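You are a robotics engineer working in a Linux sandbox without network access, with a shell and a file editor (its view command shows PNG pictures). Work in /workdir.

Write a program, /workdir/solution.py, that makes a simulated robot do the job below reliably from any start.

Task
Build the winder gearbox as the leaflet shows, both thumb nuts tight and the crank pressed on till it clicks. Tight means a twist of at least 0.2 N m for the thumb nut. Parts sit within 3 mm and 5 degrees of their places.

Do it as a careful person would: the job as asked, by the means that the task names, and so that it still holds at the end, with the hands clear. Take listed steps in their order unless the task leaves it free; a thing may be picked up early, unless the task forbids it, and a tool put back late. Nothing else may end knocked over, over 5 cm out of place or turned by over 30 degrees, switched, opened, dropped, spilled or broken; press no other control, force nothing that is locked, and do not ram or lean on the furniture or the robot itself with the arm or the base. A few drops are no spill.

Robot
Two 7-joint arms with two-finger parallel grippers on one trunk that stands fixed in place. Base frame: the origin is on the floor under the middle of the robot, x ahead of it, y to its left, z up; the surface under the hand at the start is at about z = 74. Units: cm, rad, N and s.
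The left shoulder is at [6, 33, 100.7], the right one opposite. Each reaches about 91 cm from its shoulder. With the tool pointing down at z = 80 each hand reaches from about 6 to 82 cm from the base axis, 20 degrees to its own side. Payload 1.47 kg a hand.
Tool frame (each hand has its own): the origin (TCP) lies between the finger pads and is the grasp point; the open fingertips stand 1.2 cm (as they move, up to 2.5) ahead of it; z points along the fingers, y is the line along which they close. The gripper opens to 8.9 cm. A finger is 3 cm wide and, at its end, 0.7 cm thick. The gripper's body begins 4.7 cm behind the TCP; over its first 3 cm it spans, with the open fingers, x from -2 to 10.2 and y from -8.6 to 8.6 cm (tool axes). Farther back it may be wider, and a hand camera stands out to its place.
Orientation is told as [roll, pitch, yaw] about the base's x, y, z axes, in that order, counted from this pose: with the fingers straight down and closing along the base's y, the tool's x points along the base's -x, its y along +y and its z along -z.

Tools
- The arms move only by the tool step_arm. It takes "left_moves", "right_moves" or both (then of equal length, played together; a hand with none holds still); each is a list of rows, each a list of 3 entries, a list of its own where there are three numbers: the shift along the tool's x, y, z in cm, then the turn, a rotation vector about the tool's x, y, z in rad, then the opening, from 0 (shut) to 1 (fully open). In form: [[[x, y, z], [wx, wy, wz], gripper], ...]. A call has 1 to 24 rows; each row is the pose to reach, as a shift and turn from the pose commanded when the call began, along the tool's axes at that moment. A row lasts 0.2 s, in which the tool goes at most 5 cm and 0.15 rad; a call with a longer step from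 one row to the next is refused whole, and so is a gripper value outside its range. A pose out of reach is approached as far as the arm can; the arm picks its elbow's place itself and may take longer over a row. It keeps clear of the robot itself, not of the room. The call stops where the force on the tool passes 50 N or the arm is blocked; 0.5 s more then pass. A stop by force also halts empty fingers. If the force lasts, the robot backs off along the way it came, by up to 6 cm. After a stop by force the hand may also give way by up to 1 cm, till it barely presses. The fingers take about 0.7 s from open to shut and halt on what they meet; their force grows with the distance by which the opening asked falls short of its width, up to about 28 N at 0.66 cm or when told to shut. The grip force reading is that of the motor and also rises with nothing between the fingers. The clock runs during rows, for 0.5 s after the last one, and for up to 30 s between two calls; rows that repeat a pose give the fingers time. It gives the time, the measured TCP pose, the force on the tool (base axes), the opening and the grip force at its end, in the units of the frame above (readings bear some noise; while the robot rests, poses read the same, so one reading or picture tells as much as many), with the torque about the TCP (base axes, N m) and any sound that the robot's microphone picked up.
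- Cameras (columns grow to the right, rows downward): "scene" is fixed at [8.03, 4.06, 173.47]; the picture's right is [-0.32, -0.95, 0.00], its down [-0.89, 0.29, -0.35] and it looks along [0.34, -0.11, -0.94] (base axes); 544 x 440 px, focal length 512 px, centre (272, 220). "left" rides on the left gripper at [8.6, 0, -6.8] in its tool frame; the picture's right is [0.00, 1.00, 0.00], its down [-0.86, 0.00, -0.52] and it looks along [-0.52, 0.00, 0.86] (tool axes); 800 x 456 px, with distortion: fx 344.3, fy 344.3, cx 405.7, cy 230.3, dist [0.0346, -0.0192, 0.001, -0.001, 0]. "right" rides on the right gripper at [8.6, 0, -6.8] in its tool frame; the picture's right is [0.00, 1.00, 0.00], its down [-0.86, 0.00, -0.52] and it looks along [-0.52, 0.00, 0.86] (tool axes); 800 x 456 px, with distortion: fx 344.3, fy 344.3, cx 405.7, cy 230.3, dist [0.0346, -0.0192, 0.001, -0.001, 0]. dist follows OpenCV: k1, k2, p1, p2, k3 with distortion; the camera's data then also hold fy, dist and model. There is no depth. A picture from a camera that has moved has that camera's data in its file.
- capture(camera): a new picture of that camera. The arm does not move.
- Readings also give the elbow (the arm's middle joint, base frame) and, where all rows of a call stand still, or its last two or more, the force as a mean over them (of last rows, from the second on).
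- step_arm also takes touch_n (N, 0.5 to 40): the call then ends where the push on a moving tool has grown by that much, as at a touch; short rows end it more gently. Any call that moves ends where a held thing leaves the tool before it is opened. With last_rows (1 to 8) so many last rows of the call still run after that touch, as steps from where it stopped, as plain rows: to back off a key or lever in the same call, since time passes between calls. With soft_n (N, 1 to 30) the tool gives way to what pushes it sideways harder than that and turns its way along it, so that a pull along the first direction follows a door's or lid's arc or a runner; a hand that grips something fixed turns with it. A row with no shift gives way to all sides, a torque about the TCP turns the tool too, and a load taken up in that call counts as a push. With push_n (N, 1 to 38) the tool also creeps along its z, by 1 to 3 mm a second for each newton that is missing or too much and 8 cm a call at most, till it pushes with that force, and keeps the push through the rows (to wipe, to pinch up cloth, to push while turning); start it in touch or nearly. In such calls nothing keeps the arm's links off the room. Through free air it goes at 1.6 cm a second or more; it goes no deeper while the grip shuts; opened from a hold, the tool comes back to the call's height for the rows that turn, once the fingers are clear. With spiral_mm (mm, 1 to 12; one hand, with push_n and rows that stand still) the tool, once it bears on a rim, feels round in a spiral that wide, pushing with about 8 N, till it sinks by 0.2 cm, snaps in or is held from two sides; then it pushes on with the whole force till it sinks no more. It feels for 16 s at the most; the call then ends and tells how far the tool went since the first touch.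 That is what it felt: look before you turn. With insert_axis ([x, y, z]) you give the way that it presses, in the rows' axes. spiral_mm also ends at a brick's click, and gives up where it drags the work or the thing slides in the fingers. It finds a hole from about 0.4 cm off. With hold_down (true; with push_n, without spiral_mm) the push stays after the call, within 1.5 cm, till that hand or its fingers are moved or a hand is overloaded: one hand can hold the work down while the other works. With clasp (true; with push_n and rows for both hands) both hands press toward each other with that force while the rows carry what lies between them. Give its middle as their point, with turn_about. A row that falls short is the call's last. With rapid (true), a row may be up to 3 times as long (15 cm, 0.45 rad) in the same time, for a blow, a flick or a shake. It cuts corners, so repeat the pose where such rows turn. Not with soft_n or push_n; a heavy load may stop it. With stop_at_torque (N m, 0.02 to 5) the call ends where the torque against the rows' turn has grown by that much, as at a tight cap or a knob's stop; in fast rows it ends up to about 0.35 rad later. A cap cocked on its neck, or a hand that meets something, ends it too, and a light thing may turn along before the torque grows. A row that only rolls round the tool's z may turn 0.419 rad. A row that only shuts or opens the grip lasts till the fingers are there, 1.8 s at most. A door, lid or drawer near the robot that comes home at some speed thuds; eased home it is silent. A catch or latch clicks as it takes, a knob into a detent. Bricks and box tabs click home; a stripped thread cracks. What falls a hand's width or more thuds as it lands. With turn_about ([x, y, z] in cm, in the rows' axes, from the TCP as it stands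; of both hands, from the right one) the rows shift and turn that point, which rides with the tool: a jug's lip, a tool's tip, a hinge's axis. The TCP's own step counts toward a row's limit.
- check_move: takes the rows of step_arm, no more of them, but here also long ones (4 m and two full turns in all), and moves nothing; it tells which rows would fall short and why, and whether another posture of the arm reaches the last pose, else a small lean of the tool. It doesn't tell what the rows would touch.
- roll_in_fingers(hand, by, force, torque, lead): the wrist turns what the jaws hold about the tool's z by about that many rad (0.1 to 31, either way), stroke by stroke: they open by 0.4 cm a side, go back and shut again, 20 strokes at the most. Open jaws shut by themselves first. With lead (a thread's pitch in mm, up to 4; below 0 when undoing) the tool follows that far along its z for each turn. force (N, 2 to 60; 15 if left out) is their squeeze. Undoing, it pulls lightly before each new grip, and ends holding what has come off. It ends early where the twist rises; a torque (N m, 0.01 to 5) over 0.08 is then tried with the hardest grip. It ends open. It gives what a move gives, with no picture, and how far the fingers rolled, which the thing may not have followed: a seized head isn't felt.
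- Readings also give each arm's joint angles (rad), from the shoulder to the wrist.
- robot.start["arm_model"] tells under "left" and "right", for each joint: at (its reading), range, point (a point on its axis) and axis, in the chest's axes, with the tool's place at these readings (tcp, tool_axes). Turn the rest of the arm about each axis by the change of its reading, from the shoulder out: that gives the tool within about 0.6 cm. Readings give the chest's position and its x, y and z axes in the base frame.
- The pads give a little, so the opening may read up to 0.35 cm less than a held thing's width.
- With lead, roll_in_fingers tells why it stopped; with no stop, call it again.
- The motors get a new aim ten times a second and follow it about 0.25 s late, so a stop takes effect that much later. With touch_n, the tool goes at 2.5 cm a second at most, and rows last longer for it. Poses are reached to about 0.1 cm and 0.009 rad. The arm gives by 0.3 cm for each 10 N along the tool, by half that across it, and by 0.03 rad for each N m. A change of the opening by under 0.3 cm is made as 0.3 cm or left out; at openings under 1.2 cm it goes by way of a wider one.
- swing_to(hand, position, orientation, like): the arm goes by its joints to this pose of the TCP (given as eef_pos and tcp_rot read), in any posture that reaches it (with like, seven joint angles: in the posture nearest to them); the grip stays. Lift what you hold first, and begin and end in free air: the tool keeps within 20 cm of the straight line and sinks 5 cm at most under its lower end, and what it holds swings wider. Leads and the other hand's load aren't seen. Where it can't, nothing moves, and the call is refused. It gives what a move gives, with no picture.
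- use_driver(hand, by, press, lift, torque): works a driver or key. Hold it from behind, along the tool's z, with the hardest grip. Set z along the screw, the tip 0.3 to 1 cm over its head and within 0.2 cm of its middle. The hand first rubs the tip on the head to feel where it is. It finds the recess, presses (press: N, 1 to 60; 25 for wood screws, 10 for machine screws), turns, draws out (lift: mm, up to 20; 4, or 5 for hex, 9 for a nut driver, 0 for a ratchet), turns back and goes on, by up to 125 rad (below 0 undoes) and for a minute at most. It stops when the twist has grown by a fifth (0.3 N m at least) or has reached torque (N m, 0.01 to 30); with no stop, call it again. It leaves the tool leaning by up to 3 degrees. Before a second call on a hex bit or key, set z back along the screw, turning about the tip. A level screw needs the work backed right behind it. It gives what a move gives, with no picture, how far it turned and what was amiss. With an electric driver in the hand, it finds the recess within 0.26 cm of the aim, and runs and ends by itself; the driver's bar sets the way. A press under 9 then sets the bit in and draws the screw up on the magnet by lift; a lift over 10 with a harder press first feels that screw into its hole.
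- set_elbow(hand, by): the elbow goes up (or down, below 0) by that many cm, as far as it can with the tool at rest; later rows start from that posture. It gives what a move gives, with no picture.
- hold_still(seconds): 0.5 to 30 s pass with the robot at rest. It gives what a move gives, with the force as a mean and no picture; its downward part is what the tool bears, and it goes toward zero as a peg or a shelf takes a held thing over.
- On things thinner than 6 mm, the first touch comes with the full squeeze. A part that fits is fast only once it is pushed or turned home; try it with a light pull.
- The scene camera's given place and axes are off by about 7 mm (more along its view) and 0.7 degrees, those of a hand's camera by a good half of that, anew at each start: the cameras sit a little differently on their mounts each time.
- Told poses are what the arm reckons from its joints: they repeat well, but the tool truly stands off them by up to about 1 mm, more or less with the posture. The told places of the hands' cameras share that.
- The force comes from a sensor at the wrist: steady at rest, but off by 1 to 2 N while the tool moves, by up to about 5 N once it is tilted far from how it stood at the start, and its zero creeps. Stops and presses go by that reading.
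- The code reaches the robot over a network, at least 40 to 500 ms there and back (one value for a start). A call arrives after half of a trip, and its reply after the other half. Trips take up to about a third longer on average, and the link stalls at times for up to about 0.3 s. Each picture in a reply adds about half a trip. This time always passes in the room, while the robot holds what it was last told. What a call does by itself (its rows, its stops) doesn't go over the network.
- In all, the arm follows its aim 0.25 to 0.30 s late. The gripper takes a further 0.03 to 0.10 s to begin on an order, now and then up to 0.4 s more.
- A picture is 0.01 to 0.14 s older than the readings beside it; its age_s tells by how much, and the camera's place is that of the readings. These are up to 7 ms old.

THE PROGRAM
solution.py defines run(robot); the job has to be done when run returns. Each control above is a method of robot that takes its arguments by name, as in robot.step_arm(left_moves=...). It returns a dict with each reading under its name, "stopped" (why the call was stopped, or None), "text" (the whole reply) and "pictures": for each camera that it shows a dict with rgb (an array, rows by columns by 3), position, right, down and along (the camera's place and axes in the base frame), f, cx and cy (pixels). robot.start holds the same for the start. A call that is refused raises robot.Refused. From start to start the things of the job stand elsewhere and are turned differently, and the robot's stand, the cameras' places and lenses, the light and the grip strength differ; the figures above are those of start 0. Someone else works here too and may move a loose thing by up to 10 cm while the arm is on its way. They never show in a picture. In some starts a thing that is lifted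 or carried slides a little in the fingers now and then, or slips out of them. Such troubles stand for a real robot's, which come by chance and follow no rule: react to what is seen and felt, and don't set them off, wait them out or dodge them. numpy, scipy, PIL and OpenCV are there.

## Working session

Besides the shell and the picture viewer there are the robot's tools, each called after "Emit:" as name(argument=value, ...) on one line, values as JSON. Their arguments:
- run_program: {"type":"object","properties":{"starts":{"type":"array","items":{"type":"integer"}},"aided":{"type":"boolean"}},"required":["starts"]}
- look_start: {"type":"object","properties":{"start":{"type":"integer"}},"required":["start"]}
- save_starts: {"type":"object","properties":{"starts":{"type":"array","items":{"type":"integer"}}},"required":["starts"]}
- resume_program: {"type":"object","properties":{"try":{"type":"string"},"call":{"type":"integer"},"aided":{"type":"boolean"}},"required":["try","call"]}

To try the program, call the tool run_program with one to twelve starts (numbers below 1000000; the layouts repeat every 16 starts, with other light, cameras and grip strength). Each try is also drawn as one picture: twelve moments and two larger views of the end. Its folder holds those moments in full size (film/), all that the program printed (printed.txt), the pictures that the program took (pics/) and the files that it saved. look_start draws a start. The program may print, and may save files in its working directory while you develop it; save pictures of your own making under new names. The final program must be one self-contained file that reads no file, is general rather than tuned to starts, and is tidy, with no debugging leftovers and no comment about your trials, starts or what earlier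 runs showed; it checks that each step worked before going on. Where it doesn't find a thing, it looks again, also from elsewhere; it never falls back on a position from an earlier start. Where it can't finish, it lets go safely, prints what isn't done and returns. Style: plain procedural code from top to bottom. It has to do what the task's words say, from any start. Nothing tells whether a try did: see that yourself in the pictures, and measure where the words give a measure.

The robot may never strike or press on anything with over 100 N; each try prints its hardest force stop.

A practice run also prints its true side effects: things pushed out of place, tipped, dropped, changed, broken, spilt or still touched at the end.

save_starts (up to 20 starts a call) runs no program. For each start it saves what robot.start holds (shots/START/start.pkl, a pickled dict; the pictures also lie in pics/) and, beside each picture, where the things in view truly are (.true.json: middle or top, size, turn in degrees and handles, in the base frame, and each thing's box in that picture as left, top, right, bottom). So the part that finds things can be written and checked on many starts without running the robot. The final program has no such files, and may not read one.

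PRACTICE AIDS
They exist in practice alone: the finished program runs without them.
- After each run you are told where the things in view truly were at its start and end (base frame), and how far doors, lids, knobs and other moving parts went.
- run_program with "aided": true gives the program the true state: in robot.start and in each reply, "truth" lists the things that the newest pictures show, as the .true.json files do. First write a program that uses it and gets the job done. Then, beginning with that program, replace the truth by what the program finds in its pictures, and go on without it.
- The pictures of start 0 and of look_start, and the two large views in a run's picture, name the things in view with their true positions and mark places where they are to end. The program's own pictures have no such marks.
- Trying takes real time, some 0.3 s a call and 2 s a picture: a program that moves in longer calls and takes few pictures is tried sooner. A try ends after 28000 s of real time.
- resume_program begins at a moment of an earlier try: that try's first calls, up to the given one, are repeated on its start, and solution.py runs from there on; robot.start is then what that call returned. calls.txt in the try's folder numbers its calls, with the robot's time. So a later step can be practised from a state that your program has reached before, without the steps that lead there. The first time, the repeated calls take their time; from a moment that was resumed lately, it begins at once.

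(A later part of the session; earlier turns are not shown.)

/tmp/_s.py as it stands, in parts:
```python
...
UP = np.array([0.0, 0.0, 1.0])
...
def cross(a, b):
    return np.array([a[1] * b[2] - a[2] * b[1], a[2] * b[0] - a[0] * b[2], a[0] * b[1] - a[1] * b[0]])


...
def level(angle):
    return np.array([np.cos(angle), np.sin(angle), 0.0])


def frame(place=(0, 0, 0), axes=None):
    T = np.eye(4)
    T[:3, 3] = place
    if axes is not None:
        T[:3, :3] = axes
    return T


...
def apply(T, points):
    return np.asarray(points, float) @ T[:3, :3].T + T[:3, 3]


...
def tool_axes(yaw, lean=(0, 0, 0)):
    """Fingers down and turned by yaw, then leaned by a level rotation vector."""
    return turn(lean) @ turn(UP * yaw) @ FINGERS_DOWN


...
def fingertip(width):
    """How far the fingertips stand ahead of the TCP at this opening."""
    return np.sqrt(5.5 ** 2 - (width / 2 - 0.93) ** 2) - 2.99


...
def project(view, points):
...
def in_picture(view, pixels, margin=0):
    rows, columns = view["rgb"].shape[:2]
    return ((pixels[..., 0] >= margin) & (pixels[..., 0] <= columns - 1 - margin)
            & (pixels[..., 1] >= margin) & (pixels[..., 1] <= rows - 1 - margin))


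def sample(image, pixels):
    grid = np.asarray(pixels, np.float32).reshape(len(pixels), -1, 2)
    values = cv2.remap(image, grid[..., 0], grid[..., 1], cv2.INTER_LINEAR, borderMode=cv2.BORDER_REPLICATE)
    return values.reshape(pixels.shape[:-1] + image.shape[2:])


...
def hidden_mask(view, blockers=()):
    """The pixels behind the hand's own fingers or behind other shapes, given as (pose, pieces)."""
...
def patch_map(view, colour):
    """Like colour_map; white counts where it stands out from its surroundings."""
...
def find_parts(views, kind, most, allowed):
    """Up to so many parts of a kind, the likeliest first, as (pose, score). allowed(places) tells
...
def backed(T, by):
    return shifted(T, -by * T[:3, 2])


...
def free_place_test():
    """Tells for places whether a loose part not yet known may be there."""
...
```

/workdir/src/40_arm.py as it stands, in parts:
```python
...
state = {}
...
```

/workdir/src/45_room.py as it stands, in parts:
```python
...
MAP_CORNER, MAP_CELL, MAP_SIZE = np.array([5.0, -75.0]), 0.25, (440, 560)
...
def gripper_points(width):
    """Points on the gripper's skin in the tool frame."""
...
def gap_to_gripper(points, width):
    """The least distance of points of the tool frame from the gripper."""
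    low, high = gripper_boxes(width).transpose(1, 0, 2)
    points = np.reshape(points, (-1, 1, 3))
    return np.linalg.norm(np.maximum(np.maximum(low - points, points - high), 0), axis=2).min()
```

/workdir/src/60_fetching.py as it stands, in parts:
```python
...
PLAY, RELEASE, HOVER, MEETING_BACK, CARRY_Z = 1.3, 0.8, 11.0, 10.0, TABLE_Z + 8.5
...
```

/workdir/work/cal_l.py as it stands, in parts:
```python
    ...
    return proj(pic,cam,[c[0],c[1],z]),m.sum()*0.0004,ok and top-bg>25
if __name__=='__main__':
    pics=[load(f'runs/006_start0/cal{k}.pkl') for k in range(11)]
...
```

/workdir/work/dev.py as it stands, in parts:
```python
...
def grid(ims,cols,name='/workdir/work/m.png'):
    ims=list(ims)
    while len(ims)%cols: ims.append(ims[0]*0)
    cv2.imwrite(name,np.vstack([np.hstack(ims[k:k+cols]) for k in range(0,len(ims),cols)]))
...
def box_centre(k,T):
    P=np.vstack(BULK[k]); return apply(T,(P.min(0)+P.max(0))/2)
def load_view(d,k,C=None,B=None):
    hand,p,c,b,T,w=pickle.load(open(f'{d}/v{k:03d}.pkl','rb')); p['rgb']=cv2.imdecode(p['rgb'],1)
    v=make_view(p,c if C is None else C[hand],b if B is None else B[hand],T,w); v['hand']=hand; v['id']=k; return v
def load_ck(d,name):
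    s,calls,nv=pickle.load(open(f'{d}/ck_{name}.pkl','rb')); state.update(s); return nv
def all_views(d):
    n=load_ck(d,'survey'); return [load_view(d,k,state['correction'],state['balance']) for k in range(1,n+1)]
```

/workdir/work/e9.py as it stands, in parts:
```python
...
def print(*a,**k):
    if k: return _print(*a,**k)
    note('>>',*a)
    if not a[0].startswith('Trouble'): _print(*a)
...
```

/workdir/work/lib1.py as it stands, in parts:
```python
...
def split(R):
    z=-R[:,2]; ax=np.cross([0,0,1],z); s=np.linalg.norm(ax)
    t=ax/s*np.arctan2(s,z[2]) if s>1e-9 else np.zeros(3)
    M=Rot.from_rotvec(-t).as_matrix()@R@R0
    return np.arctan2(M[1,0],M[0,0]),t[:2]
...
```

```bash
cd /workdir; sh() { grep -B$3 -A$4 -m1 -E "$2" runs/024_start$1/log.txt | sed -E 's/ q \[.*//; s/stopped in row [0-9]+ \((left|right) hand\): the force on the tool changed.*/TOUCH/; s/ Mz [-0-9.]+//' | cut -c1-150; }; echo 5; sh 5 "does not go in" 32 6; echo 15; sh 15 "does not go in" 26 3; echo 13; sh 13 "fingers met" 9 1
```

```text
5
  #260 460s swin r [52.72, -10.41, 107.46] [0.01, -0.004, 2.129] F [0.1, -0.5, -0.1] w 3.88   
  #261 464s swin r [44.88, -33.44, 87.78] [-0.002, 0.002, -0.26] F [0.0, -0.8, 0.0] w 3.88   
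  view 47 right
   at [ 44.999 -33.385  74.   ] [-0.  0.  1.] -0.0
  #263 466s step r [45.0, -33.41, 78.78] [-0.002, 0.004, -0.26] F [0.0, -1.0, -0.2] w 3.88   
  view 48 right
   at [ 45.018 -33.387  74.   ] [-0.  0.  1.] -0.0
  #265 467s step r [44.99, -33.38, 77.79] [-0.002, 0.004, -0.26] F [0.2, -0.7, -0.1] w 3.88   
  #266 469s step r [44.98, -33.41, 76.75] [0.0, 0.004, -0.26] F [-0.2, -0.5, 0.1] w 3.88 {'touch_n': 3.5}  
  #267 470s step r [44.97, -33.42, 76.76] [-0.002, 0.002, -0.26] F [-0.2, -0.6, -0.1] w 2.58   
  #268 472s step r [45.01, -33.37, 85.25] [-0.002, 0.002, -0.26] F [0.0, -0.7, -0.7] w 2.58   
FIT bearing [3.63 0.   6.4 ] right
  #269 475s swin r [40.99, -21.64, 83.3] [0.201, -0.111, 2.184] F [-0.4, -0.5, 0.1] w 2.58   
  #270 478s swin r [41.61, -10.62, 87.15] [0.002, -0.002, -1.572] F [0.2, -0.2, -0.4] w 2.58   
  view 49 right
   held was [-0.022  0.     2.749] [ 0.001  0.    -1.   ] 2.881 tool-aim [ 0.074  0.149 -0.013]
     fit bearing 0.89 [-0.039 -0.005  2.749] [ 0.001  0.    -1.   ] 2.881
     fit bearing 0.82 [ 0.042 -0.003  2.64 ] [ 0.006  0.    -1.   ] 2.881
   held now [-0.039 -0.005  2.749] [ 0.001  0.    -1.   ] 2.881
   base moves [0.059 0.063] -0.0007
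  #272 480s step r [48.72, -10.61, 87.11] [0.0, -0.002, -1.574] F [0.0, -0.8, -0.3] w 2.58   
  #273 482s step r [48.72, -10.63, 84.56] [0.0, -0.002, -1.574] F [0.3, -0.7, -0.2] w 2.58 {'touch_n': 4}  
   goal [ 48.679 -10.623  83.149]
  #274 484s step r [48.74, -10.55, 84.11] [0.0, -0.002, -1.574] F [0.1, -0.7, 0.2] w 2.58 {'touch_n': 3} TOUCH
  #275 489s step r [48.75, -10.56, 84.11] [0.002, 0.0, -1.574] F [-0.1, -0.8, 3.9] w 2.58 {'push_n': 3.5}  
  #276 491s step r [48.76, -10.6, 84.11] [0.0, -0.002, -1.574] F [-0.1, -0.5, 0.3] w 2.58 {'touch_n': 3} TOUCH
  #277 496s step r [48.76, -10.63, 84.1] [0.0, 0.0, -1.574] F [-0.2, -0.5, 2.7] w 2.58 {'push_n': 3.5}  
  #278 498s step r [48.75, -10.61, 84.1] [0.0, -0.002, -1.574] F [0.1, -0.5, 0.7] w 2.58 {'touch_n': 4} TOUCH
  #279 503s step r [48.75, -10.57, 84.1] [0.002, 0.0, -1.574] F [0.3, -0.6, 3.1] w 2.58 {'push_n': 4.5}  
  #280 505s step r [48.74, -10.58, 84.1] [0.003, 0.002, -1.574] F [0.1, -0.7, 0.2] w 2.58 {'touch_n': 6} TOUCH
  #281 510s step r [48.76, -10.56, 84.09] [0.005, 0.003, -1.574] F [0.3, -0.4, 4.4] w 2.58 {'push_n': 6.5}  
  #282 512s step r [48.76, -10.56, 84.08] [0.003, 0.002, -1.574] F [0.0, -0.8, 0.7] w 2.58 {'touch_n': 7} TOUCH
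>> Trouble: the bearing does not go in.
  #283 513s step r [48.66, -10.65, 87.13] [0.003, 0.002, -1.574] F [0.1, -0.6, -0.3] w 2.58   
FIT bearing [3.63 0.   6.4 ] right
  #284 514s swin r [41.66, -10.6, 87.14] [0.002, 0.002, -1.567] F [0.4, -0.4, 0.0] w 2.58   
  view 50 right
   held was [-0.039 -0.005  2.749] [ 0.001  0.    -1.   ] 2.881 tool-aim [ 0.079  0.081 -0.018]
     fit bearing 0.56 [0.021 0.004 2.749] [ 0.001  0.    -1.   ] 2.881
15
  view 33 left
   at [55.439 29.027 74.208] [0. 0. 1.] 1.022
  #151 258s step l [55.48, 29.01, 83.29] [0.002, -0.004, -1.616] F [0.0, 0.1, 0.4] w 2.32   
  #152 260s step l [55.39, 29.01, 81.39] [0.0, -0.004, -1.616] F [0.0, 0.0, 0.4] w 2.32 {'touch_n': 3.5}  
  #153 261s step l [55.39, 29.01, 81.41] [0.002, -0.004, -1.616] F [-0.1, 0.0, 0.6] w 0.96   
  #154 263s step l [55.45, 29.04, 89.7] [0.0, -0.004, -1.616] F [-0.4, -0.1, 0.0] w 0.96   
FIT double gear [0.  0.  1.4] left
  #155 265s swin l [56.47, -6.88, 91.6] [0.0, 0.002, -1.564] F [-0.1, 0.2, 0.0] w 0.96   
  view 34 left
   held was [0.024 0.    7.197] [-0.002 -0.    -1.   ] 0.505 tool-aim [0.02  0.079 0.001]
     fit double gear 0.76 [0.261 0.047 7.197] [-0.002 -0.    -1.   ] 0.237
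     fit double gear 0.93 [0.212 0.037 7.395] [-0.02 -0.   -1.  ] 0.502
   held now [0.261 0.047 7.197] [-0.002 -0.    -1.   ] 0.237
   base moves [0.015 0.034] -0.0003
  #157 268s step l [63.38, -7.22, 91.68] [0.0, 0.002, -1.564] F [-0.3, 0.1, 0.0] w 0.96   
  #158 272s step l [63.41, -7.19, 84.15] [0.0, 0.002, -1.564] F [-0.1, 0.4, 0.2] w 0.96 {'touch_n': 4}  
   goal [63.398 -7.192 82.598]
  #159 276s step l [63.43, -7.22, 82.87] [0.0, 0.002, -1.564] F [0.1, 0.3, 1.2] w 0.96 {'touch_n': 3} TOUCH
  #160 281s step l [63.39, -7.17, 82.87] [0.003, -0.002, -1.565] F [0.8, 0.2, 2.7] w 0.96 {'push_n': 3.5}  
  #161 283s step l [63.39, -7.17, 82.87] [0.002, -0.002, -1.565] F [0.5, 0.0, 1.4] w 0.96 {'touch_n': 3} TOUCH
  #162 288s step l [63.46, -7.2, 82.87] [-0.002, -0.006, -1.562] F [0.2, 0.2, 3.1] w 0.96 {'push_n': 3.5}  
  #163 290s step l [63.45, -7.2, 82.87] [-0.001, -0.007, -1.562] F [0.2, -0.1, 1.7] w 0.96 {'touch_n': 4} TOUCH
  #164 296s step l [63.47, -7.21, 82.85] [0.003, 0.0, -1.564] F [0.7, 0.0, 4.4] w 0.96 {'push_n': 4.5}  
  #165 297s step l [63.47, -7.2, 82.85] [0.002, 0.0, -1.564] F [-0.4, 0.1, 2.1] w 0.96 {'touch_n': 6} TOUCH
  #166 303s step l [63.51, -7.27, 82.82] [0.002, -0.005, -1.56] F [0.1, 0.2, 5.1] w 0.96 {'push_n': 6.5}  
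  #167 305s step l [63.52, -7.27, 82.81] [0.002, -0.005, -1.56] F [-2.0, 1.8, 11.4] w 0.96 {'touch_n': 7}  
>> Trouble: the double gear does not go in.
  #168 306s step l [63.37, -7.16, 91.04] [-0.005, 0.0, -1.56] F [-0.4, 0.4, -0.5] w 0.96   
FIT double gear [0.  0.  1.4] left
  #169 308s swin l [56.36, -7.22, 91.64] [-0.002, -0.002, -1.562] F [-0.1, 0.5, 0.3] w 0.96   
13
  view 58 right
   at [ 50.333 -41.348  74.   ] [-0.  0.  1.] 0.0
  #302 574s step r [50.33, -41.35, 78.84] [0.0, 0.0, -1.831] F [-0.4, -0.1, 0.3] w 3.95   
  view 59 right
   at [ 50.328 -41.368  74.   ] [ 0. -0.  1.] 0.0
  #304 576s step r [50.31, -41.37, 77.82] [0.002, 0.0, -1.831] F [-0.5, 0.3, -0.1] w 3.95   
  #305 577s step r [50.34, -41.36, 76.76] [0.002, 0.0, -1.831] F [-0.6, 0.0, 0.1] w 3.95 {'touch_n': 3.5}  
  #306 579s step r [50.33, -41.36, 76.75] [0.002, 0.0, -1.831] F [-0.5, 0.0, 0.0] w 0.0   
  #307 580s step r [50.33, -41.36, 76.75] [0.002, 0.0, -1.831] F [-0.6, -0.1, 0.1] w 3.88   
>> Trouble: the fingers met 0.0 cm where the bearing has 2.6.
  #308 582s step r [50.32, -41.41, 86.82] [0.004, 0.0, -1.831] F [-0.5, -0.2, -0.3] w 3.88   
```

```bash
cd /workdir; grep -A62 -m1 -E "does not go in" runs/024_start5/log.txt | sed -E 's/ q \[.*//; s/stopped in row [0-9]+ \((left|right) hand\): the force on the tool changed.*/TOUCH/; s/ Mz [-0-9.]+//' | cut -c1-130 | grep -vE "push_n|fit bearing 0\.[0-4]" | sed -n '5,50p'; python3 - <<'E'
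exec(open('/workdir/work/dev.py').read())
d='/workdir/runs/024_start5'; load_ck(d,'9')
ims=[]
for k in (49,50,51):
    v=load_view(d,k); im=(v['rgb'][:,:,::-1]**0.8*255).clip(0,255).astype(np.uint8); ims.append(cv2.resize(im[60:400,130:680],None,fx=1.0,fy=1.0))
grid(ims,2)
E
```

```text
  view 50 right
   held was [-0.039 -0.005  2.749] [ 0.001  0.    -1.   ] 2.881 tool-aim [ 0.079  0.081 -0.018]
     fit bearing 0.56 [0.021 0.004 2.749] [ 0.001  0.    -1.   ] 2.881
     fit bearing 0.81 [-0.042  0.003  2.656] [ 0.094  0.    -0.996] 2.88
   held now [-0.042  0.003  2.656] [ 0.094  0.    -0.996] 2.88
   base moves [ 0.018 -0.005] 0.0001
  #286 516s step r [48.73, -10.83, 87.02] [-0.002, 0.096, -1.569] F [0.1, -0.5, -0.7] w 2.58   
  #287 518s step r [48.7, -10.9, 84.45] [-0.002, 0.096, -1.571] F [0.2, -0.2, -0.1] w 2.58 {'touch_n': 4}  
   goal [ 48.689 -10.872  83.049]
  #288 520s step r [48.74, -10.88, 84.05] [-0.002, 0.096, -1.569] F [0.2, -0.7, 0.1] w 2.58 {'touch_n': 3} TOUCH
  #290 526s step r [48.78, -10.79, 84.07] [-0.002, 0.096, -1.569] F [0.0, -0.6, -0.2] w 2.58 {'touch_n': 3} TOUCH
  #292 534s step r [48.81, -10.76, 84.05] [0.003, 0.098, -1.569] F [0.0, -0.7, 0.1] w 2.58 {'touch_n': 4} TOUCH
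  #294 541s step r [48.79, -10.81, 84.02] [0.005, 0.096, -1.569] F [0.4, -0.8, 0.0] w 2.58 {'touch_n': 6} TOUCH
  #296 548s step r [48.81, -10.69, 84.03] [0.007, 0.096, -1.569] F [0.2, -0.6, -0.1] w 2.58 {'touch_n': 7} TOUCH
>> Trouble: the bearing does not go in.
  #297 549s step r [48.74, -10.78, 87.07] [-0.001, 0.098, -1.571] F [0.2, -0.6, -0.4] w 2.58   
FIT bearing [3.63 0.   6.4 ] right
  #298 551s swin r [41.68, -10.88, 87.05] [-0.001, 0.098, -1.569] F [0.1, -0.5, -0.6] w 2.58   
  view 51 right
   held was [-0.042  0.003  2.656] [ 0.094  0.    -0.996] 2.88 tool-aim [0.076 0.054 0.015]
     fit bearing 0.58 [0.008 0.012 2.656] [ 0.094  0.    -0.996] 2.88
     fit bearing 0.85 [-0.023  0.002  2.584] [ 0.166  0.    -0.986] 2.877
   held now [-0.023  0.002  2.584] [ 0.166  0.    -0.986] 2.877
   base moves [-0.023 -0.016] 0.0007
  #300 552s step r [48.69, -11.08, 86.92] [0.002, 0.168, -1.569] F [0.3, -0.4, -0.5] w 2.58   
  #301 554s step r [48.62, -11.12, 84.3] [0.002, 0.167, -1.568] F [0.1, -0.5, -0.6] w 2.58 {'touch_n': 4}  
   goal [ 48.669 -11.086  82.952]
  #302 557s step r [48.7, -11.05, 83.53] [0.002, 0.167, -1.568] F [0.4, -0.4, 0.0] w 2.58 {'touch_n': 3} TOUCH
  #303 558s step r [48.7, -11.05, 83.53] [0.002, 0.168, -1.569] F [0.4, -0.1, -0.3] w 3.88   
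  #304 559s step r [48.69, -11.07, 84.94] [0.002, 0.168, -1.567] F [0.2, -0.2, -0.6] w 3.88   
  #305 560s step r [48.7, -11.08, 84.95] [0.002, 0.168, -1.569] F [0.0, -0.2, -0.8] w 1.48   
  #306 562s step r [48.73, -10.7, 84.88] [0.003, -0.004, -1.578] F [0.4, -0.4, -0.3] w 1.48   
  #307 562s step r [48.71, -10.67, 84.39] [0.003, -0.004, -1.576] F [0.3, -0.8, -0.3] w 1.48 {'touch_n': 4}  
  #308 565s step r [48.69, -10.63, 83.63] [0.003, -0.004, -1.576] F [0.4, -0.5, 0.3] w 1.48 {'touch_n': 3} TOUCH
   TOP off -0.076
  #309 566s step r [48.68, -10.67, 86.96] [0.005, -0.002, -1.576] F [0.3, -0.7, -0.4] w 1.48   
CHECKPOINT 10 call 309
PICK bearing [ 51.853 -37.544  74.   ] [0. 0. 1.] -0.0 right fit -1.8325957145941136 [-0.  0.  0.]
  #310 568s step r [48.69, -10.67, 86.92] [-0.003, 0.0, -1.576] F [0.0, -0.8, -0.4] w 3.88   
  #311 570s swin r [51.89, -37.42, 87.74] [0.001, 0.002, -1.831] F [0.2, -0.4, -0.3] w 3.88   
  view 52 right
   at [ 51.824 -37.515  74.   ] [0. 0. 1.] 0.0
  #313 572s step r [51.81, -37.52, 78.79] [0.0, 0.002, -1.831] F [0.1, -0.7, -0.2] w 3.88   
  view 53 right
   at [ 51.817 -37.552  74.   ] [0. 0. 1.] -0.0
  #315 574s step r [51.83, -37.54, 77.83] [0.0, 0.002, -1.831] F [0.0, -0.6, -0.1] w 3.88   
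```

View /workdir/work/m.png

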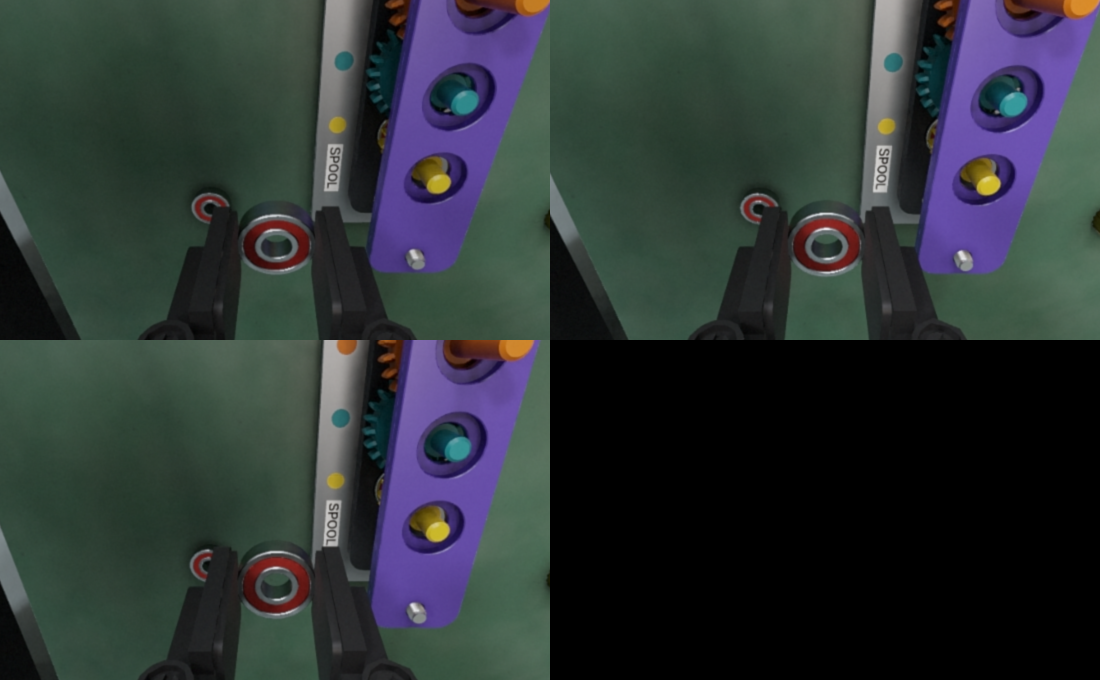

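```bash
cd /workdir; cat > work/s.sh <<'E'
#!/bin/bash
# s.sh run pattern before after
grep -B$3 -A$4 -m1 -E "$2" /workdir/runs/$1/log.txt | sed -E 's/ q \[.*//; s/stopped in row [0-9]+ \((left|right) hand\): the force on the tool changed.*/TOUCH/; s/ Mz [-0-9.]+//; s/np.float64//g' | cut -c1-${5:-140}
E
chmod +x work/s.sh; echo 7; work/s.sh 024_start7 "PICK crank \[" 0 44 | grep -v "   fit"; echo 10;  work/s.sh 024_start10 "PICK crank \[" 0 13; grep "PICK crank \[" runs/024_start10/log.txt | cut -c1-150|tail -4; for s in 14 9 12; do echo $s; grep -E "^ +spacer|PICK spacer|^   at.*|SEARCH" runs/024_start$s/log.txt | grep -A3 -E "spacer" | cut -c1-150 | uniq| head -22; done
```

```text
7
PICK crank [50.446  3.495 75.096] [ 0.892 -0.452  0.006] 1.101 left hand over 2.672320665693065 [0. 0. 0.]
  #514 1157s swin r [32.96, -33.0, 103.97] [-0.005, -0.002, 1.574] F [-0.5, 0.4, 0.0] w 1.25   
  #515 1158s step l [33.06, 39.98, 104.01] [0.0, -0.005, -1.573] F [1.1, 0.0, 0.6] w 2.85   
  #516 1162s swin l [55.8, 5.61, 87.73] [-0.002, 0.0, 2.67] F [0.7, -0.1, 0.5] w 2.85   
  view 89 left
   at [50.484  3.513 75.025] [ 0.891 -0.454  0.032] 1.098
  #518 1164s step l [55.9, 5.45, 80.29] [-0.002, 0.0, 2.67] F [0.7, -0.1, 0.8] w 2.85   
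  view 90 left
   at [50.452  3.501 75.03 ] [ 0.888 -0.458  0.023] 1.093
  #520 1166s step l [55.88, 5.49, 79.23] [-0.002, 0.0, 2.67] F [0.6, -0.2, 0.6] w 2.85   
  #521 1169s step l [55.87, 5.47, 76.87] [-0.002, 0.0, 2.67] F [1.1, -0.3, 0.8] w 2.85 {'touch_n': 3.5}  
  #522 1170s step l [55.86, 5.48, 76.85] [-0.002, 0.0, 2.667] F [1.0, -0.3, 0.5] w 1.52   
  #523 1172s step l [55.83, 5.44, 85.37] [-0.002, 0.0, 2.667] F [0.9, -0.2, 0.6] w 1.47   
HAND OVER
  view 91 left
   held was [-3.901  4.195  1.797] [ 1.     0.    -0.023] -1.57 tool-aim [-0.026  0.06   0.063]
   held now [-3.902  4.271  1.794] [ 1.    -0.012 -0.023] -1.581
>> Trouble: the hands cannot meet over the crank.
  #525 1174s step l [55.83, 5.46, 87.26] [-0.002, 0.0, 2.667] F [0.9, 0.0, 0.1] w 1.47   
HAND OVER
  view 92 left
   held was [-3.902  4.271  1.794] [ 1.    -0.012 -0.023] -1.581 tool-aim [0.012 0.074 0.065]
10
PICK crank [56.533 23.746 75.224] [-0.95   0.312  0.003] -1.888 left hand over 2.824242818672051 [0. 0. 0.]
  #363 839s swin r [32.95, -33.02, 104.01] [0.0, 0.003, 1.567] F [-0.3, -0.3, 0.0] w 1.24   
  #364 840s step l [32.99, 40.0, 103.98] [0.0, 0.0, -1.573] F [0.3, -0.6, 0.0] w 2.8   
  #365 843s swin l [51.52, 20.95, 87.94] [0.0, 0.0, 2.826] F [-0.1, -0.3, -0.2] w 2.8   
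  view 59 left
   at [56.564 23.773 75.381] [-0.95   0.311 -0.03 ] -1.885
  #367 844s step l [51.59, 20.98, 80.28] [0.0, -0.002, 2.827] F [0.2, -0.4, -0.2] w 2.8   
  view 60 left
   at [56.568 23.752 75.383] [-0.95   0.312 -0.023] -1.887
  #369 846s step l [51.58, 20.96, 79.3] [0.0, 0.0, 2.827] F [0.8, -0.7, 0.3] w 2.8   
  #370 848s step l [51.56, 20.96, 77.9] [0.0, -0.002, 2.827] F [0.2, -1.0, 0.4] w 2.8 {'touch_n': 3.5} TOUCH
>> Trouble: the fingers met something at the crank.
  #371 850s step l [51.51, 21.0, 86.89] [0.0, 0.0, 2.827] F [0.3, -0.5, -0.2] w 2.8   
PICK crank [56.568 23.752 75.383] [-0.95   0.312 -0.023] -1.887 right hand over 2.824136903423044 [0. 0. 0.]
PICK crank [56.588 23.774 75.272] [-0.949  0.316 -0.011] -1.892 right hand over -0.32155696486091073 [0. 0. 0.]
PICK crank [56.566 23.87  75.258] [-0.951  0.308  0.029] -1.886 right hand over 2.82861651114515 [0. 0. 0.]
PICK crank [56.612 23.803 75.343] [-0.949  0.316 -0.015] -1.892 right hand over -0.3217582895000419 [0. 0. 0.]
PICK crank [56.593 23.862 75.243] [-0.952  0.304  0.02 ] -1.881 right hand over 2.8325522847510403 [0. 0. 0.]
14
    spacer (array([ 61.261, -13.076,  76.048]), 0)
    spacer (array([69.733, -0.349, 75.243]), 84)
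   at [ 43.309 -20.251  74.   ] [ 0. -0.  1.] 0.0
   at [ 43.312 -20.242  74.   ] [-0. -0.  1.] 0.0
   at [ 40.871 -13.707  74.   ] [-0. -0.  1.] 0.0
--
PICK spacer [ 61.261 -13.076  74.048] [-0.  0.  1.] 0.0 right fit -3.1415926535877086 [-0. -0.  0.]
   at [ 61.257 -13.057  74.015] [-0.  0.  1.] 0.0
   at [ 61.245 -13.057  73.982] [-0. -0.  1.] -0.0
9
SEARCH ['spacer']
    spacer (array([62.347, -7.446, 75.987]), 0)
    spacer (array([34.194,  5.234, 76.006]), 0)
   at [ 44.416 -13.352  74.   ] [-0.  0.  1.] -0.0
   at [ 44.417 -13.352  74.   ] [-0.  0.  1.] -0.0
   at [ 64.772 -11.902  74.   ] [ 0. -0.  1.] -0.0
--
PICK spacer [62.347 -7.446 73.987] [-0.  0.  1.] -0.0 right fit 2.094395102387381 [-0. -0.  0.]
   at [62.341 -7.484 73.98 ] [-0. -0.  1.] -0.0
   at [62.314 -7.47  73.929] [-0. -0.  1.] -0.0
SEARCH ['spacer']
PICK spacer [34.194  5.234 74.006] [ 0. -0.  1.] 0.0 left fit -2.356194490191416 [0. 0. 0.]
   at [34.22   5.283 73.977] [0. 0. 1.] -0.0
   at [34.211  5.286 73.977] [0. 0. 1.] -0.0
PICK spacer [50.184 39.398 75.269] [-0.882 -0.461 -0.095] -1.089 left hand over -2.6595628074921684 [0. 0. 0.]
PICK spacer [50.356 10.967 75.106] [-0.026  0.999 -0.024] -3.115 left hand over -1.5444166520520783 [0. 0. 0.]
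SEARCH ['spacer']
12
    spacer (array([73.201, 23.658, 75.988]), 0)
    spacer (array([60.138, 12.438, 74.62 ]), 89)
   at [54.621 -6.1   74.   ] [-0.  0.  1.] -0.0
   at [54.65  -6.084 74.   ] [-0.  0.  1.] -0.0
SEARCH ['bearing']
--
PICK spacer [62.131 12.279 74.595] [-0.997  0.08   0.012] -1.65 left hand over 3.061914507119583 [0. 0. 0.]
PICK spacer [73.201 23.658 73.988] [ 0. -0.  1.] -0.0 left put down -1.8325957145966711 [0. 0. 0.]
   at [73.186 23.592 74.008] [ 0. -0.  1.] -0.0
   at [73.182 23.614 74.08 ] [0. 0. 1.] -0.0
SEARCH ['spacer']
PICK spacer [66.962 11.357 73.827] [0.089 0.871 0.483] 3.02 left put down 1.444616098916922 [-0.269 -0.003  0.   ]
```

```bash
cd /workdir; cat > work/t_sp.py <<'E'
exec(open('/workdir/work/dev.py').read())
def views_of(d,ck='0'):
    n=load_ck(d,ck); return [load_view(d,k,state['correction'],state['balance']) for k in range(1,n+1)]
def crops(vs,p,count=4,size=110,zoom=2,maps=None):
    p=np.array(p,float); c=[v for v in vs if in_picture(v,project(v,p),25) and (p-v['pose'][:3,3])@v['pose'][:3,2]>3 and sample(hidden_mask(v),project(v,p)[None])[0,]==0]
    c=sorted(c,key=lambda v:np.linalg.norm(v['pose'][:3,3]-p))[:count]; out=[]
    for v in c:
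        o=project(v,p)-size/2; M=np.array([[zoom,0,-o[0]*zoom],[0,zoom,-o[1]*zoom]])
        src=(v['rgb'][:,:,::-1].clip(0,1)**0.8*255).astype(np.uint8) if maps is None else cv2.cvtColor((maps(v).clip(0,1)*255).astype(np.uint8),cv2.COLOR_GRAY2BGR)
        im=cv2.warpAffine(src,M,(size*zoom,size*zoom),flags=cv2.INTER_CUBIC); cv2.putText(im,str(v['id']),(2,14),0,0.5,(0,255,255)); out.append(im)
    while len(out)<count: out.append(np.zeros((size*zoom,size*zoom,3),np.uint8))
    return out
if __name__=='__main__':
  ims=[]
  for run,ps in (('024_start14',[(46.5,18.1,76),(69.7,-0.35,75.2)]),('024_start12',[(59.8,24.3,76.3),(60.1,12.4,74.6)])):
    vs=views_of('/workdir/runs/'+run)
    for p in ps: ims+=crops(vs,p,3)+crops(vs,p,3,maps=lambda v:patch_map(v,'white'))
    state['parts']=[p for p in state['parts'] if p['kind']!='spacer']
    for T,s in find_parts(vs,'spacer',5,free_place_test()): print(run,box_centre('spacer',T),round(T[2,2],2),round(s,2))
  grid(ims,6)
E
python3 work/t_sp.py
```

```text
024_start14 [ 61.261 -13.076  76.048] 1.0 0.92
024_start14 [46.409 18.126 76.022] 1.0 0.83
024_start14 [69.733 -0.349 75.243] 0.11 0.59
024_start14 [121.436  30.066  75.051] -0.02 0.59
024_start14 [ 73.516 -19.782  75.334] -0.01 0.53
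024_start12 [73.201 23.658 75.988] 1.0 0.83
024_start12 [59.756 24.343 76.265] 1.0 0.75
024_start12 [60.138 12.438 74.62 ] 0.01 0.54
024_start12 [ 81.335 -24.394  75.768] 1.0 0.44
024_start12 [66.513 12.1   75.862] 1.0 0.41
```

View /workdir/work/m.png

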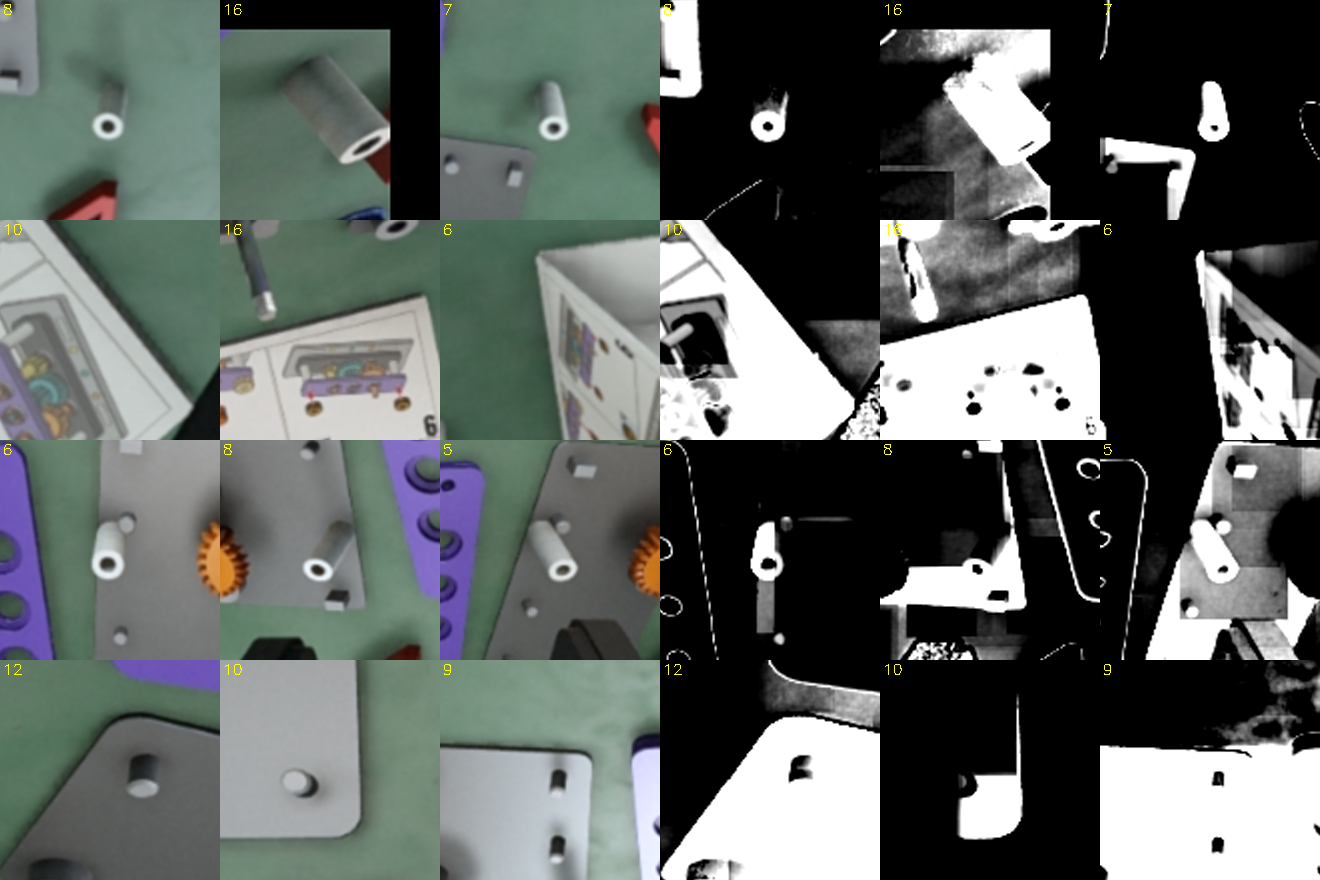

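```bash
cd /workdir; cat > work/t1.py <<'E'
exec(open('/workdir/work/t_sp.py').read().split("if __name__")[0])
load_ck('/workdir/runs/024_start7','14')
for name,pose,w in (('s7',frame((-3.902,4.271,1.794),np.array([level(-1.581),cross([1,-0.012,-0.023],level(-1.581)),[1,-0.012,-0.023]]).T),1.47),):
    for aside in (0.5,0.7,0.9):
      for up in (0,0.2):
        grip=frame((0.5+up)*UP,tool_axes(0))@frame((aside,0,-fingertip(2.0)))
        print(aside,up,[round(gap_to_gripper(apply(pose@backed(grip,by),gripper_points(2.0+wide)),w+more),2) for by in (0,1.5) for wide,more in ((PLAY,0),(0,RELEASE))])
ims=[]
for run in ('024_start14','024_start12','024_start7'):
    load_ck('/workdir/runs/'+run,'0')
    im=np.zeros(MAP_SIZE+(3,),np.uint8); im[...,1]=state['bare']*120; im[...,2]=(state['tall']>0)*200; im[...,0]=(state['clutter']>0)*255
    ims.append(im[::-1,::-1][:, 60:500])
d='/workdir/runs/024_start10'; load_ck(d,'14')
for k in (59,60):
    v=load_view(d,k); im=(v['rgb'][:,:,::-1].clip(0,1)**0.8*255).astype(np.uint8); ims.append(im[:440,180:620])
d='/workdir/runs/024_start14'; v=load_view(d,3); ims.append(cv2.resize((v['rgb'][:,:,::-1].clip(0,1)**0.8*255).astype(np.uint8),(440,440)))
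grid(ims,3)
E
python3 work/t1.py; grep -E "held now|PICK crank \[|HAND|PUT" runs/024_start7/log.txt | tail -22 | cut -c1-130; for s in 3 5 8 13; do grep -A14 "PICK crank \[" runs/024_start$s/log.txt | grep -m1 "held now"; done
```

```text
0.5 0 [np.float64(0.09), np.float64(0.25), np.float64(0.87), np.float64(0.68)]
0.5 0.2 [np.float64(0.29), np.float64(0.35), np.float64(1.0), np.float64(0.79)]
0.7 0 [np.float64(0.09), np.float64(0.25), np.float64(1.03), np.float64(0.78)]
0.7 0.2 [np.float64(0.29), np.float64(0.35), np.float64(1.15), np.float64(0.93)]
0.9 0 [np.float64(0.09), np.float64(0.25), np.float64(1.2), np.float64(0.92)]
0.9 0.2 [np.float64(0.29), np.float64(0.35), np.float64(1.24), np.float64(1.04)]
   held now [-3.987  4.189  1.714] [ 1.     0.004 -0.01 ] -1.566
PICK crank [ 50.807 -20.065  74.997] [0.998 0.046 0.034] 1.615 left hand over -3.0951039469153043 [0. 0. 0.]
HAND OVER
   held now [-4.044  4.202  1.788] [ 1.    -0.002 -0.007] -1.572
HAND OVER
   held now [-4.06   4.206  1.794] [ 1.    -0.004 -0.   ] -1.575
PUT DOWN
   held now [-4.039  4.212  1.761] [ 1.    -0.005  0.005] -1.576
PICK crank [ 50.812 -20.069  74.996] [0.998 0.048 0.044] 1.616 left hand over -3.0935290151420385 [0. 0. 0.]
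HAND OVER
   held now [-4.064  4.196  1.759] [ 1.    -0.001 -0.016] -1.57
HAND OVER
   held now [-4.083  4.204  1.771] [ 1.    -0.002 -0.011] -1.573
PUT DOWN
   held now [-4.048  4.202  1.731] [ 1.    -0.004 -0.009] -1.574
PICK crank [ 50.799 -20.057  74.996] [0.998 0.043 0.037] 1.611 left hand over -3.098976059172989 [0. 0. 0.]
HAND OVER
   held now [-4.076  4.196  1.752] [ 1.    -0.002 -0.001] -1.573
HAND OVER
   held now [-4.097  4.2    1.755] [ 1.    -0.002  0.004] -1.573
PUT DOWN
   held now [-4.095  4.214  1.744] [ 1.    -0.003  0.009] -1.574
```

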